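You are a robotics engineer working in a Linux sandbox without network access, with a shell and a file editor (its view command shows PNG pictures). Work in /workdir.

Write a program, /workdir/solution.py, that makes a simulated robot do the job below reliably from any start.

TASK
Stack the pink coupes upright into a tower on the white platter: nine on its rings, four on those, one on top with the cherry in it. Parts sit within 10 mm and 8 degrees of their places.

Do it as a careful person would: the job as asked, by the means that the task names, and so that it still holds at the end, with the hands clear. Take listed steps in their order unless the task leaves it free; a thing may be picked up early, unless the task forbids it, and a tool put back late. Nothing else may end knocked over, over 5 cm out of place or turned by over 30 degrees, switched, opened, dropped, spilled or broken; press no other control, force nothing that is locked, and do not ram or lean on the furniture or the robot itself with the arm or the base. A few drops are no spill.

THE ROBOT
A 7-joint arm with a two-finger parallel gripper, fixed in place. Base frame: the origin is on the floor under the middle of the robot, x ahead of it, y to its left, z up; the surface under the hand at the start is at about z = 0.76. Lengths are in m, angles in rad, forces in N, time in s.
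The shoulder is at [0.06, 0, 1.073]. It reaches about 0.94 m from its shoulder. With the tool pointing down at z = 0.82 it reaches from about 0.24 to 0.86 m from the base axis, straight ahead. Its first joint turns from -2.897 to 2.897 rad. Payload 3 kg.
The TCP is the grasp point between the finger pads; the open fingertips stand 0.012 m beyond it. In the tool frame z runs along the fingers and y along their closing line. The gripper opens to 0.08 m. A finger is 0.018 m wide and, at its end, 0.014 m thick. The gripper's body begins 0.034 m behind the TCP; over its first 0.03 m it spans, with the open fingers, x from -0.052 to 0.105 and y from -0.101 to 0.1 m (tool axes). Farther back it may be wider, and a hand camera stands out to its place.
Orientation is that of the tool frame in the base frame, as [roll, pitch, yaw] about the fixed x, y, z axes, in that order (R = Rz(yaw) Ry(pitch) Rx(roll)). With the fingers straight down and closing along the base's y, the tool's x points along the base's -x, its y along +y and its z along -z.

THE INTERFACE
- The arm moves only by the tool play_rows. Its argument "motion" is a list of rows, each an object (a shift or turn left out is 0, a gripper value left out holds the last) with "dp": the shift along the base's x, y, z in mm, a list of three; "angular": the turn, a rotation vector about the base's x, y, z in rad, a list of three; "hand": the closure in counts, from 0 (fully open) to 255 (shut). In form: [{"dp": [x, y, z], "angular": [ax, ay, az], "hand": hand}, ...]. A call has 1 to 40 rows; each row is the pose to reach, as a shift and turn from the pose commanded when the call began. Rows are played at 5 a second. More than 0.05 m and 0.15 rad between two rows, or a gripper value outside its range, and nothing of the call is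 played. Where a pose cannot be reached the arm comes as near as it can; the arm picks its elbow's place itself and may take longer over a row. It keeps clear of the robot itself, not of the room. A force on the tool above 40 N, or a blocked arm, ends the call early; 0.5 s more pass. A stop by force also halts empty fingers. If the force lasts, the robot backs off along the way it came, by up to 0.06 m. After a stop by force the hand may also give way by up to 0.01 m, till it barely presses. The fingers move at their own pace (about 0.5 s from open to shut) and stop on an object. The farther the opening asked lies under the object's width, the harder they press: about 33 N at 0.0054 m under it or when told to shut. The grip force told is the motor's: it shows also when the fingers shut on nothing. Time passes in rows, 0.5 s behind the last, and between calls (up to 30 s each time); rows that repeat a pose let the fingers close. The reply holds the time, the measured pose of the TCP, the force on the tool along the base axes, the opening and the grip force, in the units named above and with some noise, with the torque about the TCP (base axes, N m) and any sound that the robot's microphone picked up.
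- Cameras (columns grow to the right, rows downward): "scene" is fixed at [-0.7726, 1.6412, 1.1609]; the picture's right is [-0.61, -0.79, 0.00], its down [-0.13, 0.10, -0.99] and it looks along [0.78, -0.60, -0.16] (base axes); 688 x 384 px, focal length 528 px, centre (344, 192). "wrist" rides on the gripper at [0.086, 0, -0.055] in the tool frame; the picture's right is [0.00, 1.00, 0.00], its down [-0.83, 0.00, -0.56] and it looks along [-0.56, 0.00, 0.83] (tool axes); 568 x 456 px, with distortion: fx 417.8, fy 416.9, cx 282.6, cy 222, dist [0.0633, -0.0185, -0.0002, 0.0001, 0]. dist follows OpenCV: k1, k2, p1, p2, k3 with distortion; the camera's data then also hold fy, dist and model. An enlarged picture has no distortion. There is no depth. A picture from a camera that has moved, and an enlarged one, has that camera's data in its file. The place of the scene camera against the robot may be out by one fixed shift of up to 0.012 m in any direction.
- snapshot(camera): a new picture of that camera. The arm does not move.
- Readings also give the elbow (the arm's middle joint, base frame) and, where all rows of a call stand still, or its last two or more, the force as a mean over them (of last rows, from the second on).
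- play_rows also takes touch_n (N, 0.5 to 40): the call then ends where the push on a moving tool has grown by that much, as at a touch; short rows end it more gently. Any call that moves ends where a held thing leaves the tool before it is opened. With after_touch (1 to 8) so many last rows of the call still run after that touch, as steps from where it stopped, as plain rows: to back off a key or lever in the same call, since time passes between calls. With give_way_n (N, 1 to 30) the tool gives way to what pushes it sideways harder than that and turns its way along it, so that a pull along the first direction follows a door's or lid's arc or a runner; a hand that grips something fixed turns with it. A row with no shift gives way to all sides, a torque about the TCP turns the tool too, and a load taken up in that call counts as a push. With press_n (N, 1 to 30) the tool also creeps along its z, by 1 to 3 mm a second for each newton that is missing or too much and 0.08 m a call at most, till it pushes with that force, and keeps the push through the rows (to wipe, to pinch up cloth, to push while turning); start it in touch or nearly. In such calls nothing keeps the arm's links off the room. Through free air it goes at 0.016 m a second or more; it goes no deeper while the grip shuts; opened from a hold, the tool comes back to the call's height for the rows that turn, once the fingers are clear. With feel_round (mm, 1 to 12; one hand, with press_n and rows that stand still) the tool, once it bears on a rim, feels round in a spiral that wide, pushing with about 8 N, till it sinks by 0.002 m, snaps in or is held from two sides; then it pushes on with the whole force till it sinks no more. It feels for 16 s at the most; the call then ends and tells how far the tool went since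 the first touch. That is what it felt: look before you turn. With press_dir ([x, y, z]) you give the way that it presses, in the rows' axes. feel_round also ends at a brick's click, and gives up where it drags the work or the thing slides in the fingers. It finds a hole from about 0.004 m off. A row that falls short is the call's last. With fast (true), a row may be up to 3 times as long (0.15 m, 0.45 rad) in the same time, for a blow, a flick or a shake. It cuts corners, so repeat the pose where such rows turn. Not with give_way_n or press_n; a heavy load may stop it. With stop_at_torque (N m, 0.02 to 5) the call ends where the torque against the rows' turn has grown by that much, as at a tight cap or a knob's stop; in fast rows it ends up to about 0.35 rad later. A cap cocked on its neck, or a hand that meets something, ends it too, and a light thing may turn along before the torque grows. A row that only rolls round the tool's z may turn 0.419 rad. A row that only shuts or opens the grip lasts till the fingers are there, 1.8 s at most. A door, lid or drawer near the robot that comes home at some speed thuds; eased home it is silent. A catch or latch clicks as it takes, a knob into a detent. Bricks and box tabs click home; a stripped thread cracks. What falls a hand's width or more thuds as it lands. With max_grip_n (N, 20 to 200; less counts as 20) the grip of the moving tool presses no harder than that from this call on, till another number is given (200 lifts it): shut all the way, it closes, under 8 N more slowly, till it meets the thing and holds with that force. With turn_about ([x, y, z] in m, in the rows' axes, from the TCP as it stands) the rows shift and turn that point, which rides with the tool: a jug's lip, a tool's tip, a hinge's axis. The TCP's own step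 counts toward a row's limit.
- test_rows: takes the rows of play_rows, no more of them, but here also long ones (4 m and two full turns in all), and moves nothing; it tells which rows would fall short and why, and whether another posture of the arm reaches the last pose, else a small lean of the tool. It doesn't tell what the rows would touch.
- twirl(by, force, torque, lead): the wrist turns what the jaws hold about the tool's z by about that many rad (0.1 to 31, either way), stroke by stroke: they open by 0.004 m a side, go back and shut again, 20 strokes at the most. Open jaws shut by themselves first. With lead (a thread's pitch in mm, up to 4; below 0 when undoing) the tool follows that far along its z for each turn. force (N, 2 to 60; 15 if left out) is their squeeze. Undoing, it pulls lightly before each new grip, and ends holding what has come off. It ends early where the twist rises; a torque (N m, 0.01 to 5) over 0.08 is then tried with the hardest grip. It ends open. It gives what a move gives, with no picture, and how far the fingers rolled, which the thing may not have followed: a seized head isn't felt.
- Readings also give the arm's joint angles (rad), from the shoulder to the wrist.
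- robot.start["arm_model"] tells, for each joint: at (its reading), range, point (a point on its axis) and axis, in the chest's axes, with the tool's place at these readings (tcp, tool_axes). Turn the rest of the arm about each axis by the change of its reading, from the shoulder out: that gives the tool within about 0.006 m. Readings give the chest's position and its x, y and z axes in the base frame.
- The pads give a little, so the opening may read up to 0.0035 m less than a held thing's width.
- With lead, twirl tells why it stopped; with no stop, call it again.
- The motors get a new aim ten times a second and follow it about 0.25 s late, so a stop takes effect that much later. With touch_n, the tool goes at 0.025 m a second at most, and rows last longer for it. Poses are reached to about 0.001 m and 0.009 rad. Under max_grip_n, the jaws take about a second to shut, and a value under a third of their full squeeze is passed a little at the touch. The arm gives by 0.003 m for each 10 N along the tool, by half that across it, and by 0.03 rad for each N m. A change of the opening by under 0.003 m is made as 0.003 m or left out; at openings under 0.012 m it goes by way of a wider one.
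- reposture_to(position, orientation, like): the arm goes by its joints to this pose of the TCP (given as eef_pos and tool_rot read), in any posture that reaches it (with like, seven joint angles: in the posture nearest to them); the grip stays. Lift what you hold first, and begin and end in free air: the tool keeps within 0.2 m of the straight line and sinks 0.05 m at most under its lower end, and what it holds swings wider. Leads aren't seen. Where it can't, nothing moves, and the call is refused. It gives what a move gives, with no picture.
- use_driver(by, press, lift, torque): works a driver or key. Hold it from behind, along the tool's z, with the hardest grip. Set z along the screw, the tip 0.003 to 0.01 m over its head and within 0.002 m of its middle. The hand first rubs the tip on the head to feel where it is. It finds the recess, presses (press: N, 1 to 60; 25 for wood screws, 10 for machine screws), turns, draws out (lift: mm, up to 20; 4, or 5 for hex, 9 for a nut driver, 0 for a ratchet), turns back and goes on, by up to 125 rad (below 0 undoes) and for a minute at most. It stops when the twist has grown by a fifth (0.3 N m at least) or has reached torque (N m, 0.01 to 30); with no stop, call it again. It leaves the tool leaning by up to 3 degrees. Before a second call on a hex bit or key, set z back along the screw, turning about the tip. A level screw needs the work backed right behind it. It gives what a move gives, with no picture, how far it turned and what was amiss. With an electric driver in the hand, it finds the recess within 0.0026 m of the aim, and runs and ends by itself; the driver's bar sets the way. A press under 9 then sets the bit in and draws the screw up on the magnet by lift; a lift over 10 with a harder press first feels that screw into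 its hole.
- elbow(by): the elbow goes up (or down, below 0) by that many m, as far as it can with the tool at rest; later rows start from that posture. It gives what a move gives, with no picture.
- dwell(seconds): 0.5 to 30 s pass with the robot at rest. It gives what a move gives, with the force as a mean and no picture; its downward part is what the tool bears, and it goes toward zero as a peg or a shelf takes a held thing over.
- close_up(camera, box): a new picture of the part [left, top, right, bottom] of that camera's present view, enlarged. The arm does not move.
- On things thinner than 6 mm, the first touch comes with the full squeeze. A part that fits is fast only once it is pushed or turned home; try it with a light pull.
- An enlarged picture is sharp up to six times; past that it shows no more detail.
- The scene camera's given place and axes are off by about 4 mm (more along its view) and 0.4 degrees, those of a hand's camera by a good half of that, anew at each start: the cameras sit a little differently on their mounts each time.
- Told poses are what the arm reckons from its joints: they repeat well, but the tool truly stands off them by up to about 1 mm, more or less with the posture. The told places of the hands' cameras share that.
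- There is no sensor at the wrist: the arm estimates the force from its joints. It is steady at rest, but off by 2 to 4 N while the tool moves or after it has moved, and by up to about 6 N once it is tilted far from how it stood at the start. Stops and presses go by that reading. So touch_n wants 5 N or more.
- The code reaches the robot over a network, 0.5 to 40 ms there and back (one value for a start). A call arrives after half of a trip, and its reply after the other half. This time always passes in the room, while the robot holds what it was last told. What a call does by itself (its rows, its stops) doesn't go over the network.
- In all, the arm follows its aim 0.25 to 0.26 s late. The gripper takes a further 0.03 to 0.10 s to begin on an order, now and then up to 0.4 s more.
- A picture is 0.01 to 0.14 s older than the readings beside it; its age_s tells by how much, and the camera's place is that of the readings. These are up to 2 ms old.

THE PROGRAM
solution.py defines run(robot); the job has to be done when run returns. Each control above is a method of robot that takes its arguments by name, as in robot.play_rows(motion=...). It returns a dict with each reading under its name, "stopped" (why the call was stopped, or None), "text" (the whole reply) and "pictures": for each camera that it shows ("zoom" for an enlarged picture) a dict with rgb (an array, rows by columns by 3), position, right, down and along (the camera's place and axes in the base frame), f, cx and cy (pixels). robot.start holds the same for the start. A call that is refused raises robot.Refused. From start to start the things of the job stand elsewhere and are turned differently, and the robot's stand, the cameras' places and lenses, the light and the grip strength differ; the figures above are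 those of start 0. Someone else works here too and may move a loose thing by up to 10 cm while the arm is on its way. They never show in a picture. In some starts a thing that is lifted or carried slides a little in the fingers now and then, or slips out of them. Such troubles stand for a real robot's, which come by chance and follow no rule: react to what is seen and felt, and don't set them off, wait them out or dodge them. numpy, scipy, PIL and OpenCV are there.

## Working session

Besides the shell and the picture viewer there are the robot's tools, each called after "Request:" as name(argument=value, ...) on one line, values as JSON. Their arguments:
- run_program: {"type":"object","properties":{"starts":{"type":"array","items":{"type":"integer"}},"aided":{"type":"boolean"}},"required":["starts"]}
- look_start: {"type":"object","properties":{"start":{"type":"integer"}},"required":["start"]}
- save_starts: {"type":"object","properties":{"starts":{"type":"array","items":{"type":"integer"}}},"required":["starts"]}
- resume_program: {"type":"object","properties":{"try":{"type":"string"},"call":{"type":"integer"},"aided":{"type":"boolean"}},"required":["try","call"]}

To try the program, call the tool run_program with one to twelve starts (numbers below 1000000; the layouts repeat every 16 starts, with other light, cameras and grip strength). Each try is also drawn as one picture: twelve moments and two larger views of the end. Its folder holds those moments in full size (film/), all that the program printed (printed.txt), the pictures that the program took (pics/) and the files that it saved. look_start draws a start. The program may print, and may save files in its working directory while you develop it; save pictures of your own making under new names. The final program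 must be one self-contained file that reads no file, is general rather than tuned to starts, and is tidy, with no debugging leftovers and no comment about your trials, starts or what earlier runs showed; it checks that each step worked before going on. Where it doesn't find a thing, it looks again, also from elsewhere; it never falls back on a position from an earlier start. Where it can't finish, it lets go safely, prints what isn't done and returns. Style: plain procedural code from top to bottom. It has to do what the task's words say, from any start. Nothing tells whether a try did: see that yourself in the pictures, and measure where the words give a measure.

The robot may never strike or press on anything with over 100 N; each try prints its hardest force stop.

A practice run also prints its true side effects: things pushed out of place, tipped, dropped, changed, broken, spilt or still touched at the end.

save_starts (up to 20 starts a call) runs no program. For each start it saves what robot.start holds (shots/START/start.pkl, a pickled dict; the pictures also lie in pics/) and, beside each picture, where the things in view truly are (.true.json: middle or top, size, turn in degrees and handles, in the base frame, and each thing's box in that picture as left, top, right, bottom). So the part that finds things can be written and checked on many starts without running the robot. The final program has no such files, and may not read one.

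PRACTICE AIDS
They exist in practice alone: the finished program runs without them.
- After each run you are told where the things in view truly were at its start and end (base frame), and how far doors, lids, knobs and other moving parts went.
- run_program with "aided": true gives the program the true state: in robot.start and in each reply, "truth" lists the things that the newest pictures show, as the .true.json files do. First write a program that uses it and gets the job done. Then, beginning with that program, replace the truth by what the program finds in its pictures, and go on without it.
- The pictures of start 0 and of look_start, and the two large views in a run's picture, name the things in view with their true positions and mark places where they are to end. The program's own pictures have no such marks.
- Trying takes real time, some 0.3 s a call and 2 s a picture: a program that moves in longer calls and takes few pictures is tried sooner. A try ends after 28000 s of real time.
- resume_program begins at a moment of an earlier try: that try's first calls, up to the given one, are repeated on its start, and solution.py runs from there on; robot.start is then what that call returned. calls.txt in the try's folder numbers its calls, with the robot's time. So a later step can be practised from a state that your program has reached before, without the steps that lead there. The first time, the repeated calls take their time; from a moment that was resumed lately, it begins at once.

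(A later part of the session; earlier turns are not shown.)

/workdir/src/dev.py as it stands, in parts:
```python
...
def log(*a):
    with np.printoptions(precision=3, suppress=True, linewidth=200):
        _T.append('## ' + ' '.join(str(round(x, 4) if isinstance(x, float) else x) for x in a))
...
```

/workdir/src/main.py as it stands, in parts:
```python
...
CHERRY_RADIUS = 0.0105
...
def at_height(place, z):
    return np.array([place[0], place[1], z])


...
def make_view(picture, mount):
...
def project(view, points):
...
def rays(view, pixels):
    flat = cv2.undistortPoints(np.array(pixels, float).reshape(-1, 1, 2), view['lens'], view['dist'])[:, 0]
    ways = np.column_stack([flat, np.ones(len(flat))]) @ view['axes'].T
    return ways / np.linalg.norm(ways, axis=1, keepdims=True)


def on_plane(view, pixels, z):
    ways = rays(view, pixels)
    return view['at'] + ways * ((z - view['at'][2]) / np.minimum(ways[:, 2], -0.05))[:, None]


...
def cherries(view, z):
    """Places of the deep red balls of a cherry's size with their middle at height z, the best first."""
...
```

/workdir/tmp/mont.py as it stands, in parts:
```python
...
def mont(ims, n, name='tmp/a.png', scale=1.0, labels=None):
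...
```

```bash
cd /workdir && cat build.sh && cat src/dev.py && sed -n 1,400p src/main.py
```

```text
#!/bin/bash
cd /workdir
if [ "$1" = dev ]; then cat src/main.py src/dev.py > solution.py; else grep -v '^ *log(' src/main.py > solution.py; fi
python3 -m py_compile solution.py && wc -l solution.py


# ======== development logger (not in the final program)
import pickle as _pk, sys as _sys, traceback as _tb
_L = []; _T = []; _last = {}
def log(*a):
    with np.printoptions(precision=3, suppress=True, linewidth=200):
        _T.append('## ' + ' '.join(str(round(x, 4) if isinstance(x, float) else x) for x in a))
def _where():
    f = _sys._getframe(2); names = []
    while f and len(names) < 4:
        if f.f_code.co_name not in ('move', 'look', 'call', 'run', '_run', 'build_tower', '<listcomp>', '<module>'): names.append(f.f_code.co_name)
        if f.f_code.co_name == 'run': break
        f = f.f_back
    return '<'.join(names[:3])
class _Proxy:
    def __init__(s, r): s.r = r; s.start = r.start; s.Refused = r.Refused; s.n = 0
    def __getattr__(s, name):
        def call(**k):
            w = _where(); s.n += 1
            r = getattr(s.r, name)(**k)
            if r['pictures']:
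                _L.append(dict(tag=w, n=s.n, pic=list(r['pictures'].values())[0], truth=r.get('truth'), r=dict(_last), mount=_J.get('job', {}).get('mount')))
                _T.append(f'{s.n} pic {len(_L)-1} {w}')
            elif 'eef_pos' in r:
                _last.update({a: b for a, b in r.items() if a not in ('pictures', 'truth', 'text')})
                heard = [l for l in r['text'].split('\n') if l.startswith('heard')]
                _T.append(f"{s.n} {w} t{r['time']} p{r['eef_pos']} F{r['contact_force']} w{r['gripper_width']} g{r['grasp_force']} q{np.round(r['joint angles'], 2).tolist()} {'STOP ' + r['stopped'][:90] if r['stopped'] else ''} {heard or ''}")
            else: _T.append(f"{s.n} {w} {name} {r['text'][:200]}")
            return r
        return call
_J = {}
_look = look
def look(job):
    _J['job'] = job
    return _look(job)
_run = run
def run(robot):
    try: _run(_Proxy(robot))
    finally:
        open('log.txt', 'w').write('\n'.join(_T) + '\n')
        for l in _L: l['pic'] = {a: b for a, b in l['pic'].items() if a != 'rgb'}
        _pk.dump(_L, open('log.pkl', 'wb'))
        _pk.dump({a: b for a, b in _J.get('job', {}).items() if a not in ('robot', 'reading')}, open('job.pkl', 'wb'))
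"""Builds a 9-4-1 tower of coupes on the ringed platter and puts the cherry into the top coupe.

Everything is found with the hand camera: the platter by its gold rings, the coupes by the gold
band at their rims, the cherry by its colour. A tool pose is (place, face, lean): the closing line
is always level, face is the direction in which the camera looks, and lean tips the fingers that way.
"""
import cv2
import numpy as np
from scipy.ndimage import map_coordinates, maximum_filter
from scipy.optimize import least_squares
from scipy.spatial.transform import Rotation

UP = np.array([0.0, 0.0, 1.0])
SHOULDER = np.array([0.06, 0.0, 1.073])
WRIST_RANGE = (0.235, 0.692)  # comfortable distances of the wrist from the shoulder

FLOOR = 0.765  # inside of the trays and of the platter
RING_RADIUS = 0.0286
RING_PITCH = 0.064
TOWER_PITCH = 0.066  # leaves 4 mm between the bowls
LAYER = 0.0845
BOWL_RADIUS = 0.031
BAND_RADIUS = 0.0300  # a coupe's place is the middle of its gold band
BAND_HEIGHT = 0.0818
RIM_OVER_BAND = 0.0025
CHERRY_RADIUS = 0.0105

GRIP_DEPTH = 0.006  # of the TCP under the band
COUPE_OPENING = 0.074
CHERRY_OPENING = 0.030
FINGERTIP = 0.012


# ---------------------------------------------------------------- geometry

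def wrap(angle):
    return (angle + np.pi) % (2 * np.pi) - np.pi


def heading(angle):
    return np.array([np.cos(angle), np.sin(angle), 0.0])


def azimuth(place):
    return np.arctan2(place[1] - SHOULDER[1], place[0] - SHOULDER[0])


def apart(a, b):
    """Distance as seen from above."""
    return np.linalg.norm((np.asarray(a) - b)[..., :2], axis=-1)


def at_height(place, z):
    return np.array([place[0], place[1], z])


def circle(centre, radius, axis=UP, count=72):
    first = np.cross(axis, [0.0, 1.0, 0.0] if abs(axis[2]) > 0.7 else UP)
    first /= np.linalg.norm(first)
    turn = np.arange(count)[:, None] * 2 * np.pi / count
    return centre + radius * (np.cos(turn) * first + np.sin(turn) * np.cross(axis, first))


def tool_axes(face, lean):
    x = -heading(face) * np.cos(lean) - UP * np.sin(lean)
    z = heading(face) * np.sin(lean) - UP * np.cos(lean)
    return np.column_stack([x, np.cross(z, x), z])


def reach_margin(place, face, lean):
    """How far the wrist stays inside its comfortable range at this pose."""
    fingers = tool_axes(face, lean)[:, 2]
    arm = place - 0.207 * fingers - SHOULDER
    along = arm @ fingers
    stretch = np.hypot(along, np.sqrt(arm @ arm - along ** 2) - 0.088)
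    return min(stretch - WRIST_RANGE[0], WRIST_RANGE[1] - stretch)


def hand_outline(opening):
    """Points on the lower outline of fingers, palm and camera, in tool axes."""
    fingers = [(x, side * (opening / 2 + out), z) for x in (-0.009, 0, 0.009) for side in (-1, 1)
               for out, z in ((0, FINGERTIP), (0.014, FINGERTIP), (0.016, -0.008), (0.026, -0.022))]
    palm = [(x, y, -0.034) for x in (-0.03, 0.03) for y in np.linspace(-0.1, 0.1, 9)]
    camera = [(x, y, -0.04) for x in (0.07, 0.105) for y in (-0.018, 0.018)]
    return np.array(fingers + palm + camera)


def clearance(place, face, lean, opening, coupes):
    """Least gap between the hand and the given standing coupes."""
    if not len(coupes):
        return 1.0
    points = (place + hand_outline(opening) @ tool_axes(face, lean).T)[:, None]
    coupes = np.array(coupes)
    return np.maximum(apart(points, coupes) - BOWL_RADIUS, points[..., 2] - coupes[:, 2] - RIM_OVER_BAND).min()


# ---------------------------------------------------------------- pictures

def make_view(picture, mount):
    rgb = cv2.GaussianBlur(picture['rgb'].astype(np.float32), (0, 0), 0.7) + 12
    axes = np.column_stack([picture['right'], picture['down'], picture['along']])
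    view = {'told_at': np.array(picture['position'], float),
            'told_axes': Rotation.from_matrix(axes).as_matrix(),
            'lens': np.array([[picture['f'], 0, picture['cx']],
                              [0, picture.get('fy', picture['f']), picture['cy']], [0, 0, 1]], float),
            'dist': np.array(picture.get('dist', np.zeros(5)), float),
            'gold': np.log(rgb[..., 1] / rgb[..., 2]),
            'red': np.log(rgb[..., 0] / rgb[..., 1])}
    return mounted(view, mount)


def mounted(view, mount):
    """The view with the camera's mounting error (shift and turn in its own axes) taken out."""
    return dict(view, at=view['told_at'] + view['told_axes'] @ mount[:3],
                axes=view['told_axes'] @ Rotation.from_rotvec(mount[3:]).as_matrix())


def project(view, points):
    local = (points - view['at']) @ view['axes']
    depth = np.maximum(local[..., 2], 1e-3)
    x, y = np.clip(local[..., 0] / depth, -1.3, 1.3), np.clip(local[..., 1] / depth, -1.3, 1.3)
    k1, k2, p1, p2, k3 = view['dist']
    r2 = x * x + y * y
    gain = 1 + r2 * (k1 + r2 * (k2 + r2 * k3))
    bent = np.stack([x * gain + 2 * p1 * x * y + p2 * (r2 + 2 * x * x),
                     y * gain + 2 * p2 * x * y + p1 * (r2 + 2 * y * y)], -1)
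    return bent * np.diag(view['lens'])[:2] + view['lens'][:2, 2]


def rays(view, pixels):
    flat = cv2.undistortPoints(np.array(pixels, float).reshape(-1, 1, 2), view['lens'], view['dist'])[:, 0]
    ways = np.column_stack([flat, np.ones(len(flat))]) @ view['axes'].T
    return ways / np.linalg.norm(ways, axis=1, keepdims=True)


def on_plane(view, pixels, z):
    ways = rays(view, pixels)
    return view['at'] + ways * ((z - view['at'][2]) / np.minimum(ways[:, 2], -0.05))[:, None]


def sample(image, pixels):
    return map_coordinates(image, [pixels[..., 1], pixels[..., 0]], order=1, cval=np.nan)


def in_plain_view(view, points):
    """Which points lie in the picture, above the part that the fingers cover."""
    rows, columns = view['gold'].shape
    pixels = project(view, points)
    return np.all((pixels > 4) & (pixels < [columns - 4, 0.7 * rows]), axis=-1)


def plan_view(view, z, cell):
    """The gold layer as seen from above on the plane at height z, with the place of each cell."""
    rows, columns = view['gold'].shape
    pixels = [(u, v) for u in np.linspace(0, columns - 1, 7) for v in np.linspace(0, rows - 1, 7)]
    seen = np.clip(on_plane(view, pixels, z)[:, :2], view['at'][:2] - 0.6, view['at'][:2] + 0.6)
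    xs, ys = (np.arange(low - 0.02, high + 0.02, cell) for low, high in zip(seen.min(0), seen.max(0)))
    grid = np.stack([*np.meshgrid(xs, ys), np.full((len(ys), len(xs)), z)], -1)
    pixels = project(view, grid).astype(np.float32)
    return grid, cv2.remap(view['gold'], pixels[..., 0], pixels[..., 1], cv2.INTER_LINEAR, borderValue=np.nan)


def gold_circles(view, z, radius, contrast, least):
    """Middles of the level gold circles of this radius at height z, the plainest first."""
    cell, flank, count = 0.0015, 0.0045, 32
    grid, gold = plan_view(view, z, cell)
    rows, columns = gold.shape
    pad = int((radius + flank) / cell) + 2
    gold = np.pad(gold, pad, constant_values=np.nan)
    votes = np.zeros((rows, columns), np.float32)
    for way in circle(0, 1, count=count):
        shifts = [pad + np.round(way[:2] * r / cell).astype(int) for r in (radius - flank, radius, radius + flank)]
        inner, line, outer = (gold[dy:dy + rows, dx:dx + columns] for dx, dy in shifts)
        votes += np.fmin(np.fmax((line - np.maximum(inner, outer)) / contrast, 0), 1) / count
    best = (votes == maximum_filter(votes, 13)) & (votes > least)
    found = []
    for place in grid[best][np.argsort(-votes[best])]:
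        if all(apart(place, other) > radius for other in found):
            found.append(place)
    return found


def trace(view, curve, width, search, contrast):
    """Finds the middle of a gold line beside each point of a closed curve: (pixels, normals, found)."""
    pixels = project(view, curve)
    along = np.roll(pixels, -1, 0) - np.roll(pixels, 1, 0)
    normals = along[:, ::-1] * [1, -1] / np.maximum(np.linalg.norm(along, axis=1, keepdims=True), 1e-6)
    scales = view['lens'][0, 0] / np.maximum(np.linalg.norm(curve - view['at'], axis=1), 0.03)
    found = np.zeros(len(curve), bool)
    for k, scale in enumerate(scales):
        side = int(1.4 * width * scale) + 4
        reach = int(2 * search * scale) + 2 + side
        steps = np.arange(-reach, reach + 1) / 2
        line = sample(view['gold'], pixels[k] + steps[:, None] * normals[k])
        ridge = np.nan_to_num(line[side:-side] - np.maximum(line[:-2 * side], line[2 * side:]))
        if ridge.max() < contrast:
            continue
        top = side + np.argmax(ridge)
        for way in (-1, 1):
            slope = line[top::way][:side + 1]
            level = (slope[0] + slope[-1]) / 2
            j = np.argmax(slope < level)
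            edge = steps[top] + way * (j - (level - slope[j]) / (slope[j - 1] - slope[j])) / 2
            pixels[k] += edge / 2 * normals[k]
        found[k] = np.isfinite(pixels[k]).all()
    return pixels, normals, found


def misfit(view, curve, traced):
    pixels, normals, found = traced
    return np.sum((project(view, curve) - pixels) * normals, axis=1)[found]


def fit_band(view, guess, free, axis=UP, search=0.004):
    """Fits a coupe's band: (middle, axis, share seen). free: 2 its place, 3 also height, 5 also tilt."""
    across = circle(0, 1, axis, 4)[:2]
    band = circle(0, BAND_RADIUS, axis)
    pixel = np.linalg.norm(guess - view['at']) / view['lens'][0, 0]

    def pose(x):
        x = np.pad(x, (0, 5 - free))
        return guess + x[:3], Rotation.from_rotvec(x[3:] @ across).as_matrix()

    def curve(x):
        middle, turn = pose(x)
        return middle + band @ turn.T

    x = np.zeros(free)
    for reach in (search, 0.003, 0.002, 0.001):
        traced = trace(view, curve(x), 0.004, reach, 0.05)
        if traced[2].sum() < 12:
            return guess, axis, 0.0
        x = least_squares(lambda x: misfit(view, curve(x), traced), x, loss='cauchy',
                          f_scale=max(0.6, reach / 6 / pixel), x_scale=[0.001, 0.001, 0.001, 0.03, 0.03][:free]).x
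    middle, turn = pose(x)
    return middle, turn @ axis, np.sum(np.abs(misfit(view, curve(x), traced)) < max(1.0, 0.0005 / pixel)) / len(band)


def standing_coupes(view, floor):
    found = []
    for guess in gold_circles(view, floor + BAND_HEIGHT, BAND_RADIUS, 0.1, 0.33):
        place, _, share = fit_band(view, guess, 2)
        free_place, _, free_share = fit_band(view, place, 3)
        if max(share, free_share) > 0.38 and abs(free_place[2] - place[2]) < 0.015:
            found.append(place)
    return found


def ring_middles(platter):
    """platter is (x, y, z, turn)."""
    u, v = heading(platter[3]), heading(platter[3] + np.pi / 2)
    return np.array([platter[:3] + RING_PITCH * (i * u + j * v) for i in (-1, 0, 1) for j in (-1, 0, 1)])


def spot_platter(view):
    rings = np.array(gold_circles(view, FLOOR, RING_RADIUS, 0.04, 0.35)[:30])
    best, most = None, 6
    for middle in rings:
        for other in rings[np.abs(apart(rings, middle) - RING_PITCH) < 0.004]:
            platter = np.append(middle, np.arctan2(other[1] - middle[1], other[0] - middle[0]))
            count = sum(apart(rings, ring).min() < 0.006 for ring in ring_middles(platter))
            if count > most:
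                best, most = platter, count
    return best


def fit_platter(views, platter):
    """Fits the platter and the camera's mounting error to the rings: (platter, mount, share seen)."""
    def pairs(x):
        rings = [circle(middle, RING_RADIUS, count=36) for middle in ring_middles(x[:4])]
        return [(view, ring) for view in (mounted(view, x[4:]) for view in views) for ring in rings]

    def errors(x):
        return np.concatenate([misfit(view, ring, line) for (view, ring), line in zip(pairs(x), traced)])

    x = np.append(platter, np.zeros(6))
    spread = np.array([0.001] * 3 + [0.002] * 3)
    for search in (0.005, 0.003, 0.002, 0.001):
        traced = [trace(view, ring, 0.0016, search, 0.025) for view, ring in pairs(x)]
        x = least_squares(lambda x: np.append(errors(x), x[4:] / spread), x, loss='soft_l1', x_scale=0.001).x
    return x[:4], x[4:], np.sum(np.abs(errors(x)) < 1.5) / (36 * len(traced))


def cherries(view, z):
    """Places of the deep red balls of a cherry's size with their middle at height z, the best first."""
    mask = cv2.morphologyEx((view['red'] > 0.75).astype(np.uint8), cv2.MORPH_OPEN, np.ones((3, 3), np.uint8))
    found = []
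    for outline in cv2.findContours(mask, cv2.RETR_EXTERNAL, cv2.CHAIN_APPROX_NONE)[0]:
        outline = outline[:, 0].astype(float)
        guess = on_plane(view, outline.mean(0), z)[0]
        size = CHERRY_RADIUS * view['lens'][0, 0] / np.linalg.norm(guess - view['at'])
        if not 0.4 < cv2.contourArea(outline.astype(np.float32)) / (np.pi * size ** 2) < 2.2 or size < 5:
            continue
        ways = rays(view, outline)

        def off_ball(xy):
            return np.linalg.norm(np.cross(ways, at_height(xy, z) - view['at']), axis=1) - CHERRY_RADIUS

        xy = least_squares(off_ball, guess[:2], loss='cauchy', f_scale=0.001, x_scale=0.001).x
        roundness = np.mean(np.abs(off_ball(xy)) < 0.0018)
        if roundness > 0.6:
            found.append((roundness, at_height(xy, z)))
    return [place for _, place in sorted(found, key=lambda item: -item[0])]


def room_on_tray(view, cherry):
    """A function that tells how far points near the cherry lie from the edge of the tray."""
    cell = 0.001
    grid, gold = plan_view(view, cherry[2] - 0.003, cell)
    around = np.abs(apart(grid, cherry) - 0.024) < 0.004
    tray, table = np.nanmedian(gold[around]), np.nanpercentile(gold, 3)
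    edge = ((gold < (tray + table) / 2) & (apart(grid, cherry) > 0.018)).astype(np.uint8)
    edge = cv2.morphologyEx(edge, cv2.MORPH_OPEN, np.ones((7, 7), np.uint8))
    room = cv2.distanceTransform(1 - edge, cv2.DIST_L2, 5) * cell
    return lambda points: np.nan_to_num(sample(room, (points - grid[0, 0])[:, :2] / cell))


# ---------------------------------------------------------------- moving

def tool_pose(job):
    """(place, axes) of the tool."""
    reading = job['reading']
    return np.array(reading['eef_pos']), Rotation.from_euler('xyz', reading['tool_rot']).as_matrix()


def face_at(place, face):
    """The same direction, counted within the range of the arm's last joint."""
    return azimuth(place) + wrap(face - azimuth(place) - np.pi / 4) + np.pi / 4


def tool_angles(job):
    place, axes = tool_pose(job)
    face = face_at(place, np.arctan2(-axes[0, 1], axes[1, 1]))
    return face, np.arctan2(axes[:, 2] @ heading(face), -axes[2, 2])


def safe_height(job, place, hang):
    """Height of the TCP at which something that hangs this far under it clears coupes and tower."""
    z = job['floor'] + LAYER
    for coupe in job['placed'].values():
        z = max(z, coupe[2] + RIM_OVER_BAND - 0.6 * max(0.0, apart(place, coupe) - 0.16))
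    return z + hang + 0.02


def move(job, target, face=None, lean=None, step=0.03, hang=None, **options):
    """One smooth move, by step m a row on average; with hang it keeps a safe height. False if stopped."""
    start, axes = tool_pose(job)
    face0, lean0 = tool_angles(job)
    face = face0 if face is None else face_at(target, face)
    lean = lean0 if lean is None else lean
    count = max(np.linalg.norm(target - start) / step, np.hypot(face - face0, lean - lean0) / 0.09)
    rows = []
    for share in (1 - np.cos(np.linspace(0, np.pi, min(int(count) + 3, 40))[1:])) / 2:
        place = start + share * (target - start)
        if hang is not None:
            place[2] = max(place[2], safe_height(job, place, hang))
        turn = tool_axes(face0 + share * (face - face0), lean0 + share * (lean - lean0)) @ axes.T
        rows.append({'dp': (1000 * (place - start)).tolist(), 'angular': Rotation.from_matrix(turn).as_rotvec().tolist()})
    job['reading'] = job['robot'].play_rows(motion=rows + rows[-1:], **options)
    return not job['reading']['stopped']


def travel(job, target, face, lean, hang=0.03):
    """Up, across at a safe height, and down to the target. False if stopped."""
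    start, _ = tool_pose(job)
    clear = safe_height(job, start, hang)
    if start[2] < clear - 0.002 and not move(job, at_height(start, clear), step=0.015):
        return False
    above = at_height(target, max(target[2], safe_height(job, target, hang)))
    if not move(job, above, face, lean, step=0.025, hang=hang):
        return False
    return above[2] - target[2] < 0.002 or move(job, target, face, lean, step=0.015)


def set_opening(job, opening):
    hand = int(round(np.clip(255 * (1 - opening / 0.08), 0, 255)))
    job['reading'] = job['robot'].play_rows(motion=[{'hand': hand}] * 2, max_grip_n=20)


def look(job):
    return make_view(job['robot'].snapshot(camera='wrist')['pictures']['wrist'], job['mount'])


def look_from(job, place, face, lean):
    if not travel(job, place, face, lean):
        raise RuntimeError('the arm was stopped on its way: ' + job['reading']['stopped'])
    return look(job)


def look_out(job, direction, radius=0.38):
    """A wide view of the table in this direction from the robot."""
    return look_from(job, SHOULDER + radius * heading(direction) + 0.09 * UP, direction, 0.0)


# ---------------------------------------------------------------- finding things

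def find_platter(job):
    """Finds the empty platter, measures it from several sides and lays out the tower on it."""
    first = azimuth(tool_pose(job)[0])
    for turn in (0, 0.4, -0.4, -0.8, 0.8, 0, 1.2, 0.4, -0.4, -1.2, 0):
```

```bash
cd /workdir && sed -n 400,800p src/main.py; cat tmp/t3.py; cat tmp/mont.py
```

```text
    for turn in (0, 0.4, -0.4, -0.8, 0.8, 0, 1.2, 0.4, -0.4, -1.2, 0):
        platter = spot_platter(look_out(job, np.clip(first + turn, -2.2, 2.2)))
        if platter is None:
            continue
        ahead = azimuth(platter)
        views = [look_from(job, platter[:3] - back * heading(ahead + side) + height * UP, ahead + side, lean)
                 for side, lean, back, height in ((0, 0, 0.09, 0.25), (0.9, 0, 0.07, 0.2), (0, -0.3, 0.03, 0.2),
                                                  (-0.9, 0, 0.07, 0.2), (0, 0.15, 0.09, 0.15))]
        platter, mount, share = fit_platter(views, platter)
        if share > 0.85:
            break
    else:
        raise RuntimeError('the platter was not found')
    face = min(platter[3] + np.pi / 4 + np.arange(4) * np.pi / 2, key=lambda angle: abs(wrap(angle - ahead)))
    u, v = heading(face + np.pi / 4), heading(face - np.pi / 4)
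    spots = []
    for layer, side in enumerate((3, 2, 1)):
        steps = np.arange(side) - (side - 1) / 2
        far_first = sorted(((i, j) for i in steps for j in steps), key=lambda ij: -sum(ij))
        spots += [platter[:3] + TOWER_PITCH * (i * u + j * v) + (BAND_HEIGHT + layer * LAYER) * UP for i, j in far_first]
    job.update(platter=platter, mount=mount, floor=platter[2], face=face, spots=spots)


def off_tower(job, place):
    return all(apart(place, coupe) > 0.04 for coupe in job['placed'].values())


def note_coupes(job, view):
    """Brings the list of loose standing coupes up to date with this view."""
    seen = [place for place in standing_coupes(view, job['floor']) if off_tower(job, place)]
    hidden = [place for place in job['loose'] if all(apart(place, other) > 0.04 for other in seen)
              and not (in_plain_view(view, circle(place, BAND_RADIUS)).all() and apart(place, view['at']) < 0.3)]
    job['loose'] = seen + hidden


def survey(job):
    """Looks over the table on both sides of the platter till all coupes that are left are known."""
    job['loose'] = []
    for radius, turns in ((0.38, (0.3, 0.65, -0.3, -0.65)), (0.46, (-1.0, -0.5, 0, 0.5, 1.0)), (0.32, (1.3, 0.8, 0.2, -0.2, -0.8, -1.3))):
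        for turn in turns:
            note_coupes(job, look_out(job, azimuth(job['platter']) + turn, radius))
        if len(job['loose']) + len(job['placed']) >= len(job['spots']):
            return


# ---------------------------------------------------------------- coupes

def grip_place(coupe, face, lean):
    return coupe + GRIP_DEPTH * tool_axes(face, lean)[:, 2]


def plan_grip(job, coupe, spot):
    """(fault, face, lean) of the best grip that takes this coupe to this spot; fault is 0 if nothing is tight."""
    others = [other for other in job['loose'] + list(job['placed'].values()) if apart(other, coupe) > 0.02]
    plans = []
    for lean in np.radians([10, 15, 5, 20, 0, 25, 30]):
        at_spot = min(reach_margin(spot + lift * UP, job['face'], lean) for lift in (0, 0.1))
        for turn in np.radians(np.arange(-70, 71, 5)):
            face = azimuth(coupe) + turn
            reach = min(at_spot, *(reach_margin(coupe + lift * UP, face, lean) for lift in (0, 0.1)))
            gap = clearance(grip_place(coupe, face, lean), face, lean, COUPE_OPENING, others)
            fault = max(0, -reach) + 3 * max(0, 0.005 - gap)
            plans.append((fault, 0.004 * abs(turn) + 0.03 * abs(lean - np.radians(10)) - min(gap, 0.012), face, lean))
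    fault, _, face, lean = min(plans)
    return fault, face, lean


def choose_coupe(job, spot):
    """The nearest loose coupe that can be gripped freely: (coupe, face, lean)."""
    plans = []
    for coupe in sorted(job['loose'], key=lambda place: apart(place, SHOULDER)):
        fault, face, lean = plan_grip(job, coupe, spot)
        plans.append((fault, coupe, face, lean))
        if fault == 0:
            break
    return min(plans, key=lambda plan: plan[0])[1:]


def holding_coupe(job):
    return job['reading']['gripper_width'] > 0.055 and job['reading']['grasp_force'] > 5


def back_off(job, opening=COUPE_OPENING):
    """Opens the fingers and draws them out along their length."""
    set_opening(job, opening)
    job['home'] = None
    place, axes = tool_pose(job)
    move(job, place - 0.03 * axes[:, 2], step=0.008)


def take_coupe(job, coupe, face, lean):
    """Grips the coupe if it stands still where it was seen. Returns its axis as the camera sees it in tool axes."""
    set_opening(job, COUPE_OPENING)
    view = look_from(job, coupe + 0.045 * UP, face, lean)
    found, _, share = fit_band(view, coupe, 3)
    if share < 0.5 or apart(found, coupe) > 0.004 or abs(found[2] - coupe[2]) > 0.008:
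        return None
    if move(job, grip_place(found, face, lean), face, lean, step=0.004, touch_n=7):
        between, axis, share = fit_band(look(job), found, 5)
        if share > 0.3 and np.linalg.norm(between - found) < 0.004:
            upright = axis @ tool_pose(job)[1] - UP @ tool_pose(job)[1]
            set_opening(job, 0)
            if holding_coupe(job):
                job['home'] = (tool_pose(job)[0], face, lean)
                return found, upright
    back_off(job)
    return None


def held_band(job, held):
    """Measures the held coupe anew, as it may have slid. False if its band is not seen."""
    place, axes = tool_pose(job)
    view = look(job)
    axis = axes @ held['axis']
    for shift in (0, 0.005, 0.01):
        middle, seen_axis, share = fit_band(view, place + axes @ held['middle'] - shift * UP, 5, axis)
        if share > 0.33:
            held.update(middle=(middle - place) @ axes, axis=seen_axis @ axes, view=view)
            return True
    return False


def pose_for(job, held, spot):
    """(place, face, lean) of the tool that puts the held coupe upright on the spot."""
    axis = held['axis'] - held['bias']
    lean = np.arctan2(-axis[0], -axis[2])
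    axes = tool_axes(job['face'], lean)
    tilt = at_height(axes @ axis, 0)
    return spot - axes @ held['middle'] + 0.03 * tilt, job['face'], lean


def support_in_place(job, view, spot):
    """Whether the rings or rims that the coupe is to stand on are seen where they are expected."""
    if spot[2] < job['floor'] + LAYER:
        lines = [(circle(middle, RING_RADIUS), 0.0016) for middle in ring_middles(job['platter'])]
    else:
        lines = [(circle(coupe, BAND_RADIUS), 0.004) for coupe in job['placed'].values() if abs(spot[2] - LAYER - coupe[2]) < 0.01]
    matches = [np.sum(np.abs(misfit(view, curve, trace(view, curve, width, 0.003, 0.04))) < 3) for curve, width in lines]
    return max(matches) >= 22


def put_back(job):
    """Stands whatever is held back where it was taken from."""
    place, face, lean = job['home']
    if travel(job, place + 0.025 * UP, face, lean, hang=0.08):
        move(job, place, face, lean, step=0.002, touch_n=6)
    back_off(job)


def place_coupe(job, held, spot):
    """Carries the held coupe to the spot and stands it there. False if that did not come about."""
    place, face, lean = pose_for(job, held, spot)
    above = at_height(place, safe_height(job, place, 0.08))
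    if not travel(job, above - 0.03 * heading(face), face, lean, hang=0.08) or not held_band(job, held):
        return False
    if not support_in_place(job, held['view'], spot):
        return False
    place, face, lean = pose_for(job, held, spot)
    if not travel(job, at_height(place, above[2]), face, lean, hang=0.07):
        return False
    if not move(job, place + 0.032 * UP, face, lean, step=0.006, touch_n=7) or not held_band(job, held):
        return False
    place, face, lean = pose_for(job, held, spot)
    if not move(job, place + 0.008 * UP, face, lean, step=0.003, touch_n=7):
        return False
    move(job, place, face, lean, step=0.001, touch_n=6)
    if not holding_coupe(job) or tool_pose(job)[0][2] - place[2] > 0.0025:
        return False
    back_off(job)
    return True


def look_at_coupe(job, coupe, face, lean):
    return look_from(job, coupe + 0.1 * UP - 0.03 * heading(face), face, lean)


def stack_coupe(job, index):
    """One attempt to fill this spot of the tower."""
    spot = job['spots'][index]
    coupe, face, lean = choose_coupe(job, spot)
    job['loose'] = [other for other in job['loose'] if other is not coupe]
    note_coupes(job, look_at_coupe(job, coupe, face, lean))
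    if not any(apart(other, coupe) < 0.02 for other in job['loose']):
        return
    coupe = min(job['loose'], key=lambda other: apart(other, coupe))
    _, face, lean = plan_grip(job, coupe, spot)
    taken = take_coupe(job, coupe, face, lean)
    if taken is None:
        return
    place, axes = tool_pose(job)
    held = {'middle': (taken[0] - place) @ axes, 'axis': UP @ axes + taken[1], 'bias': taken[1]}
    if place_coupe(job, held, spot):
        job['loose'] = [other for other in job['loose'] if other is not coupe]
        job['placed'][index] = spot
        found, _, share = fit_band(look_at_coupe(job, spot, job['face'], min(lean, 0.2)), spot, 3)
        log('placed', index, (found - spot) * 1000, share)
        if share > 0.5 and np.linalg.norm(found - spot) < 0.004:
            job['placed'][index] = found
        else:
            raise RuntimeError('a coupe does not stand where it was put')
    elif holding_coupe(job):
        log('PUT BACK')
        put_back(job)
    else:
        log('LOST')
        print('A coupe slipped out of the fingers.')
        job['home'] = None
        set_opening(job, COUPE_OPENING)


def build_tower(job):
    for _ in range(60):
        empty = [index for index in range(len(job['spots'])) if index not in job['placed']]
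        if not empty:
            return
        if not job['loose']:
            survey(job)
        if not job['loose']:
            raise RuntimeError('no further standing coupe was found')
        stack_coupe(job, empty[0])
    raise RuntimeError('too many attempts failed')


# ---------------------------------------------------------------- cherry

def loose_cherries(job, view):
    return [place for place in cherries(view, job['floor'] + CHERRY_RADIUS) if off_tower(job, place)]


def find_cherry(job):
    """Looks for the cherry till two close views agree on its place: (place, view)."""
    for radius, turn in [(0.36, turn) for turn in (-0.4, 0.4, 0.8, 0, -0.8)] + [(0.48, turn) for turn in np.arange(-1.2, 1.3, 0.4)]:
        for cherry in loose_cherries(job, look_out(job, azimuth(job['platter']) + turn, radius))[:3]:
            if reach_margin(cherry + 0.1 * UP, azimuth(cherry), 0.2) < -0.03 and apart(cherry, SHOULDER) > 0.5:
                continue
            for _ in range(4):
                view = look_from(job, cherry + 0.09 * UP, azimuth(cherry), 0.0)
                seen = sorted(loose_cherries(job, view), key=lambda place: apart(place, cherry))
                if not seen:
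                    break
                moved, cherry = apart(seen[0], cherry), seen[0]
                if moved < 0.002:
                    return cherry, view
    raise RuntimeError('the cherry was not found')


def take_cherry(job, cherry, view, attempt):
    """Grips the cherry lightly, with the fingers clear of the tray's lip."""
    room = room_on_tray(view, cherry)
    place = cherry + (FINGERTIP - 0.004) * UP
    tips = hand_outline(CHERRY_OPENING)
    tips = tips[tips[:, 2] == FINGERTIP]

    def merit(turn):
        face = azimuth(cherry) + turn
        gap = clearance(place, face, 0.0, CHERRY_OPENING, list(job['placed'].values()))
        return min(room(place + tips @ tool_axes(face, 0.0).T).min(), gap, 0.02) - 0.001 * abs(turn)

    turns = sorted(np.radians(np.arange(-90, 91, 15)), key=merit, reverse=True)
    face = azimuth(cherry) + turns[attempt % 3]
    log('cherry turns', np.degrees(turns[:3]), [merit(t) for t in turns[:3]])
    set_opening(job, CHERRY_OPENING)
    seen = [other for other in loose_cherries(job, look_from(job, place + 0.04 * UP, face, 0.0)) if apart(other, cherry) < 0.004]
    if not seen:
        return False
    place = at_height(seen[0], place[2])
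    if move(job, place + 0.012 * UP, face, 0.0, step=0.004, touch_n=7) and move(job, place, face, 0.0, step=0.0012, touch_n=6):
        for opening in np.arange(0.0200, 0.017, -0.0004):
            set_opening(job, 0.025)
            set_opening(job, opening)
            if job['reading']['grasp_force'] > 1.5:
                job['home'] = (place, face, 0.0)
                return True
    back_off(job, CHERRY_OPENING)
    return False


def cherry_in_coupe(job, coupe):
    view = look_from(job, coupe + 0.09 * UP, azimuth(coupe), 0.0)
    rest = coupe - 0.0155 * UP
    log('in coupe', [(c - rest) * 1000 for c in cherries(view, rest[2])])
    return any(apart(place, rest) < 0.015 for place in cherries(view, rest[2]))


def add_cherry(job):
    top = job['placed'][len(job['spots']) - 1]
    for attempt in range(8):
        if not take_cherry(job, *find_cherry(job), attempt):
            continue
        # The fingers cannot open inside the bowl, so their tips stay just over the rim.
        release = top + (RIM_OVER_BAND + FINGERTIP + 0.002) * UP
        carried = travel(job, release + 0.02 * UP, azimuth(top), 0.0, hang=0.02) and job['reading']['grasp_force'] > 0.7
        if carried:
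            move(job, release, step=0.003, touch_n=6)
        back_off(job, 0.026)
        if carried and cherry_in_coupe(job, top):
            job['cherry_done'] = True
            return
        log('CHERRY LOST')
    raise RuntimeError('the cherry could not be brought into the top coupe')


# ---------------------------------------------------------------- the job

def run(robot):
    job = {'robot': robot, 'reading': robot.start, 'mount': np.zeros(6), 'floor': FLOOR,
           'loose': [], 'placed': {}, 'home': None, 'cherry_done': False}
    try:
        find_platter(job)
        build_tower(job)
        add_cherry(job)
        print('The tower stands, with the cherry in the top coupe.')
    except (RuntimeError, robot.Refused) as trouble:
        print(f'Not done: {trouble}. {len(job["placed"])} of 14 coupes are stacked, and the cherry is not in the top one.')
        if job['home'] is not None:
            put_back(job)
    direction = azimuth(tool_pose(job)[0])
    travel(job, SHOULDER + 0.38 * heading(direction) + 0.09 * UP, direction, 0.0)
import sys,pickle,time; sys.path.insert(0,'src')
from main import *
np.set_printoptions(precision=2,suppress=True,linewidth=200)
for s in (0,1,2,3,4,6,13,14):
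    L=pickle.load(open(f'runs/005_start{s}/log.pkl','rb'))
    V=[make_view(l['pic'],np.zeros(6)) for l in L[:10]]
    p,m,q=fit_platter(V[5:],spot_platter(V[4]))
    out=[]
    for l in L:
        v=make_view(l['pic'],m); C=[t['centre'] for t in l['truth'] if 'cherry' in t['name']]
        if l['tag'] in('survey','cherry') :
            for c in cherries(v,p[2]+.0105): out.append((l['tag'][0],((c-C[0])[:2]*1000).round(1).tolist() if C else 'x'))
    E=[];Z=[]
    for l in L:
        v=make_view(l['pic'],m)
        if l['tag']=='hover': c=fit_band(v,at_height(l['r']['eef_pos'],p[2]+BAND_HEIGHT),3); E.append((c[0][2]-p[2]-BAND_HEIGHT)*1000 if c[2]>.6 else np.nan)
        if l['tag']=='gripped': c=fit_band(v,at_height(l['r']['eef_pos'],p[2]+BAND_HEIGHT),5); Z.append([(c[0][2]-p[2]-BAND_HEIGHT)*1000,c[2]])
    print(s,round(q,2),'z hover %.2f %.2f'%(np.nanmean(E),np.nanstd(E)),'grip',np.mean(Z,0),np.std(Z,0),np.min(Z,0)[1],out)
import sys, pickle, numpy as np, cv2
from PIL import Image
def mont(ims, n, name='tmp/a.png', scale=1.0, labels=None):
    if scale!=1: ims=[cv2.resize(i,None,fx=scale,fy=scale,interpolation=cv2.INTER_AREA if scale<1 else cv2.INTER_CUBIC) for i in ims]
    h=max(i.shape[0] for i in ims); w=max(i.shape[1] for i in ims)
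    G=np.zeros((h*((len(ims)+n-1)//n),w*n,3),np.uint8)
    for k,i in enumerate(ims):
        i=np.ascontiguousarray(i).copy()
        if i.ndim==2: i=np.dstack([i]*3)
        if labels: cv2.putText(i,str(labels[k]),(3,14),0,0.5,(0,255,0),1)
        G[k//n*h:k//n*h+i.shape[0],k%n*w:k%n*w+i.shape[1]]=i
    Image.fromarray(G).save(name)
if __name__=='__main__':
    L=pickle.load(open(sys.argv[1]+'/log.pkl','rb'))
    idx=eval(sys.argv[2]); 
    mont([L[i]['pic']['rgb'] for i in idx],int(sys.argv[3]),scale=float(sys.argv[4]) if len(sys.argv)>4 else 1,labels=[f"{i} {L[i]['tag']}" for i in idx])
```

```bash
cd /workdir && cat > tmp/t4.py <<'E'
import sys,pickle,time; sys.path.insert(0,'src'); sys.path.insert(0,'tmp')
from main import *
from mont import mont
np.set_printoptions(precision=2,suppress=True,linewidth=200)
ims=[]
for s in (0,1,2,3,4,6,13,14):
    L=pickle.load(open(f'runs/005_start{s}/log.pkl','rb'))
    for l in L:
        if l['tag']=='cherry':
            v=make_view(l['pic'],np.zeros(6)); C=[t['centre'] for t in l['truth'] if 'cherry' in t['name']]
            px=project(v,np.array(C[0])).astype(int)
            r=v['red'][px[1]-3:px[1]+4,px[0]-3:px[0]+4]
            print(s,C[0],px,l['pic']['rgb'][px[1],px[0]],r.mean(), np.percentile(v['red'],[50,90,99]))
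            x0,y0=max(px[0]-70,0),max(px[1]-70,0)
            ims+= [l['pic']['rgb'][y0:y0+140,x0:x0+140], np.clip(v['red'][y0:y0+140,x0:x0+140]*200,0,255).astype(np.uint8)]
mont(ims,4,scale=2)
E
python3 tmp/t4.py
```

```text
1 [0.376, -0.046, 0.775] [283 226] [189  57  68] 1.1472948 [0.1  0.13 0.34]
2 [0.476, 0.313, 0.775] [283 223] [72 33 39] 0.64895445 [0.12 0.14 0.31]
3 [0.535, 0.297, 0.776] [282 224] [100  35  41] 0.7941157 [0.06 0.09 0.35]
4 [0.296, -0.322, 0.776] [280 223] [226  74  86] 1.201412 [0.08 0.11 0.37]
6 [0.344, 0.2, 0.775] [284 225] [157  45  60] 0.937415 [0.06 0.09 0.22]
13 [0.37, 0.333, 0.775] [278 225] [125  39  48] 0.9945295 [0.09 0.14 0.38]
14 [0.41, 0.372, 0.775] [278 226] [179  63  76] 0.91406107 [0.05 0.1  0.35]
```

View /workdir/tmp/a.png

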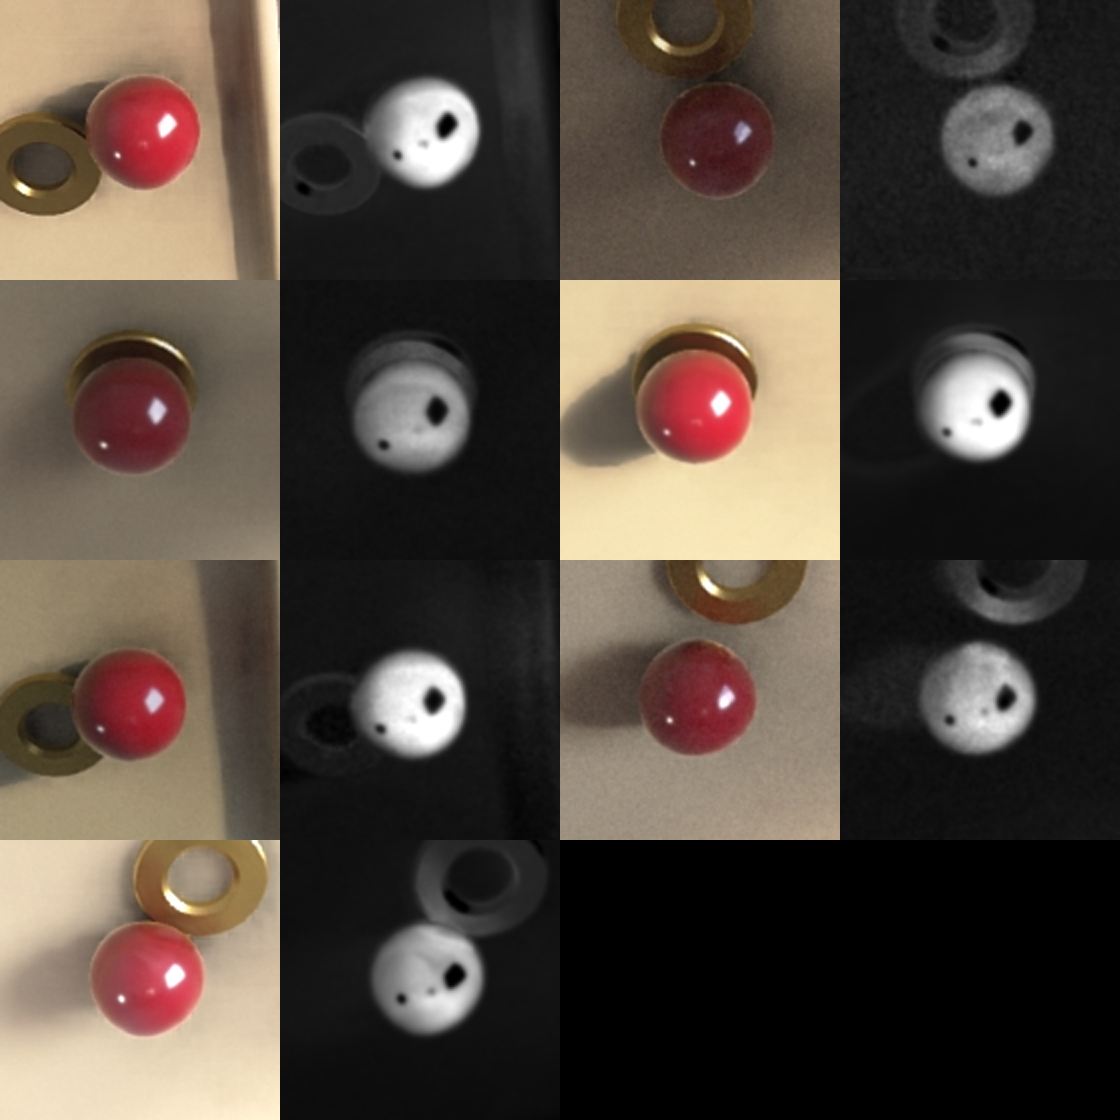

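```bash
cd /workdir && cat > tmp/t4.py <<'E'
import sys,pickle,time; sys.path.insert(0,'src'); sys.path.insert(0,'tmp')
from main import *
np.set_printoptions(precision=4,suppress=True,linewidth=200)
for s in (1,4):
    L=pickle.load(open(f'runs/005_start{s}/log.pkl','rb'))
    for l in L:
        if l['tag']=='cherry':
            view=make_view(l['pic'],np.zeros(6)); C=[t for t in l['truth'] if 'cherry' in t['name']]
            print(C)
            z=.7755
            mask = cv2.morphologyEx((view['red'] > 0.6).astype(np.uint8), cv2.MORPH_OPEN, np.ones((3, 3), np.uint8))
            for outline in cv2.findContours(mask, cv2.RETR_EXTERNAL, cv2.CHAIN_APPROX_NONE)[0]:
                outline = outline[:, 0].astype(float)
                guess = on_plane(view, outline.mean(0), z)[0]
                size = CHERRY_RADIUS * view['lens'][0, 0] / np.linalg.norm(guess - view['at'])
                print(guess,size,cv2.contourArea(outline.astype(np.float32)) / (np.pi * size ** 2))
                ways = rays(view, outline)
                def off_ball(xy):
                    return np.linalg.norm(np.cross(ways, at_height(xy, z) - view['at']), axis=1) - CHERRY_RADIUS
                print(off_ball(guess[:2])[::20])
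            print(cherries(view,z))
E
python3 tmp/t4.py
```

```text
[{'name': 'cocktail cherry', 'centre': [0.376, -0.046, 0.775], 'size': [0.021, 0.021, 0.021], 'yaw': 18.0, 'tilt': 0, 'foot_top_z': [0.765, 0.786]}]
[ 0.3736 -0.0441  0.7755] 29.206259046146894 0.711807907298895
[-0.0013 -0.0018 -0.0025 -0.0012 -0.0014 -0.0019 -0.0016 -0.0013]
[]
[{'name': 'cocktail cherry', 'centre': [0.296, -0.322, 0.776], 'size': [0.021, 0.021, 0.021], 'yaw': -135.0, 'tilt': 0, 'foot_top_z': [0.765, 0.786]}]
[ 0.294  -0.3205  0.7755] 29.350851956686505 0.6981610237766214
[-0.0012 -0.002  -0.0022 -0.0019 -0.0018 -0.0016 -0.0013 -0.0011]
[]
```

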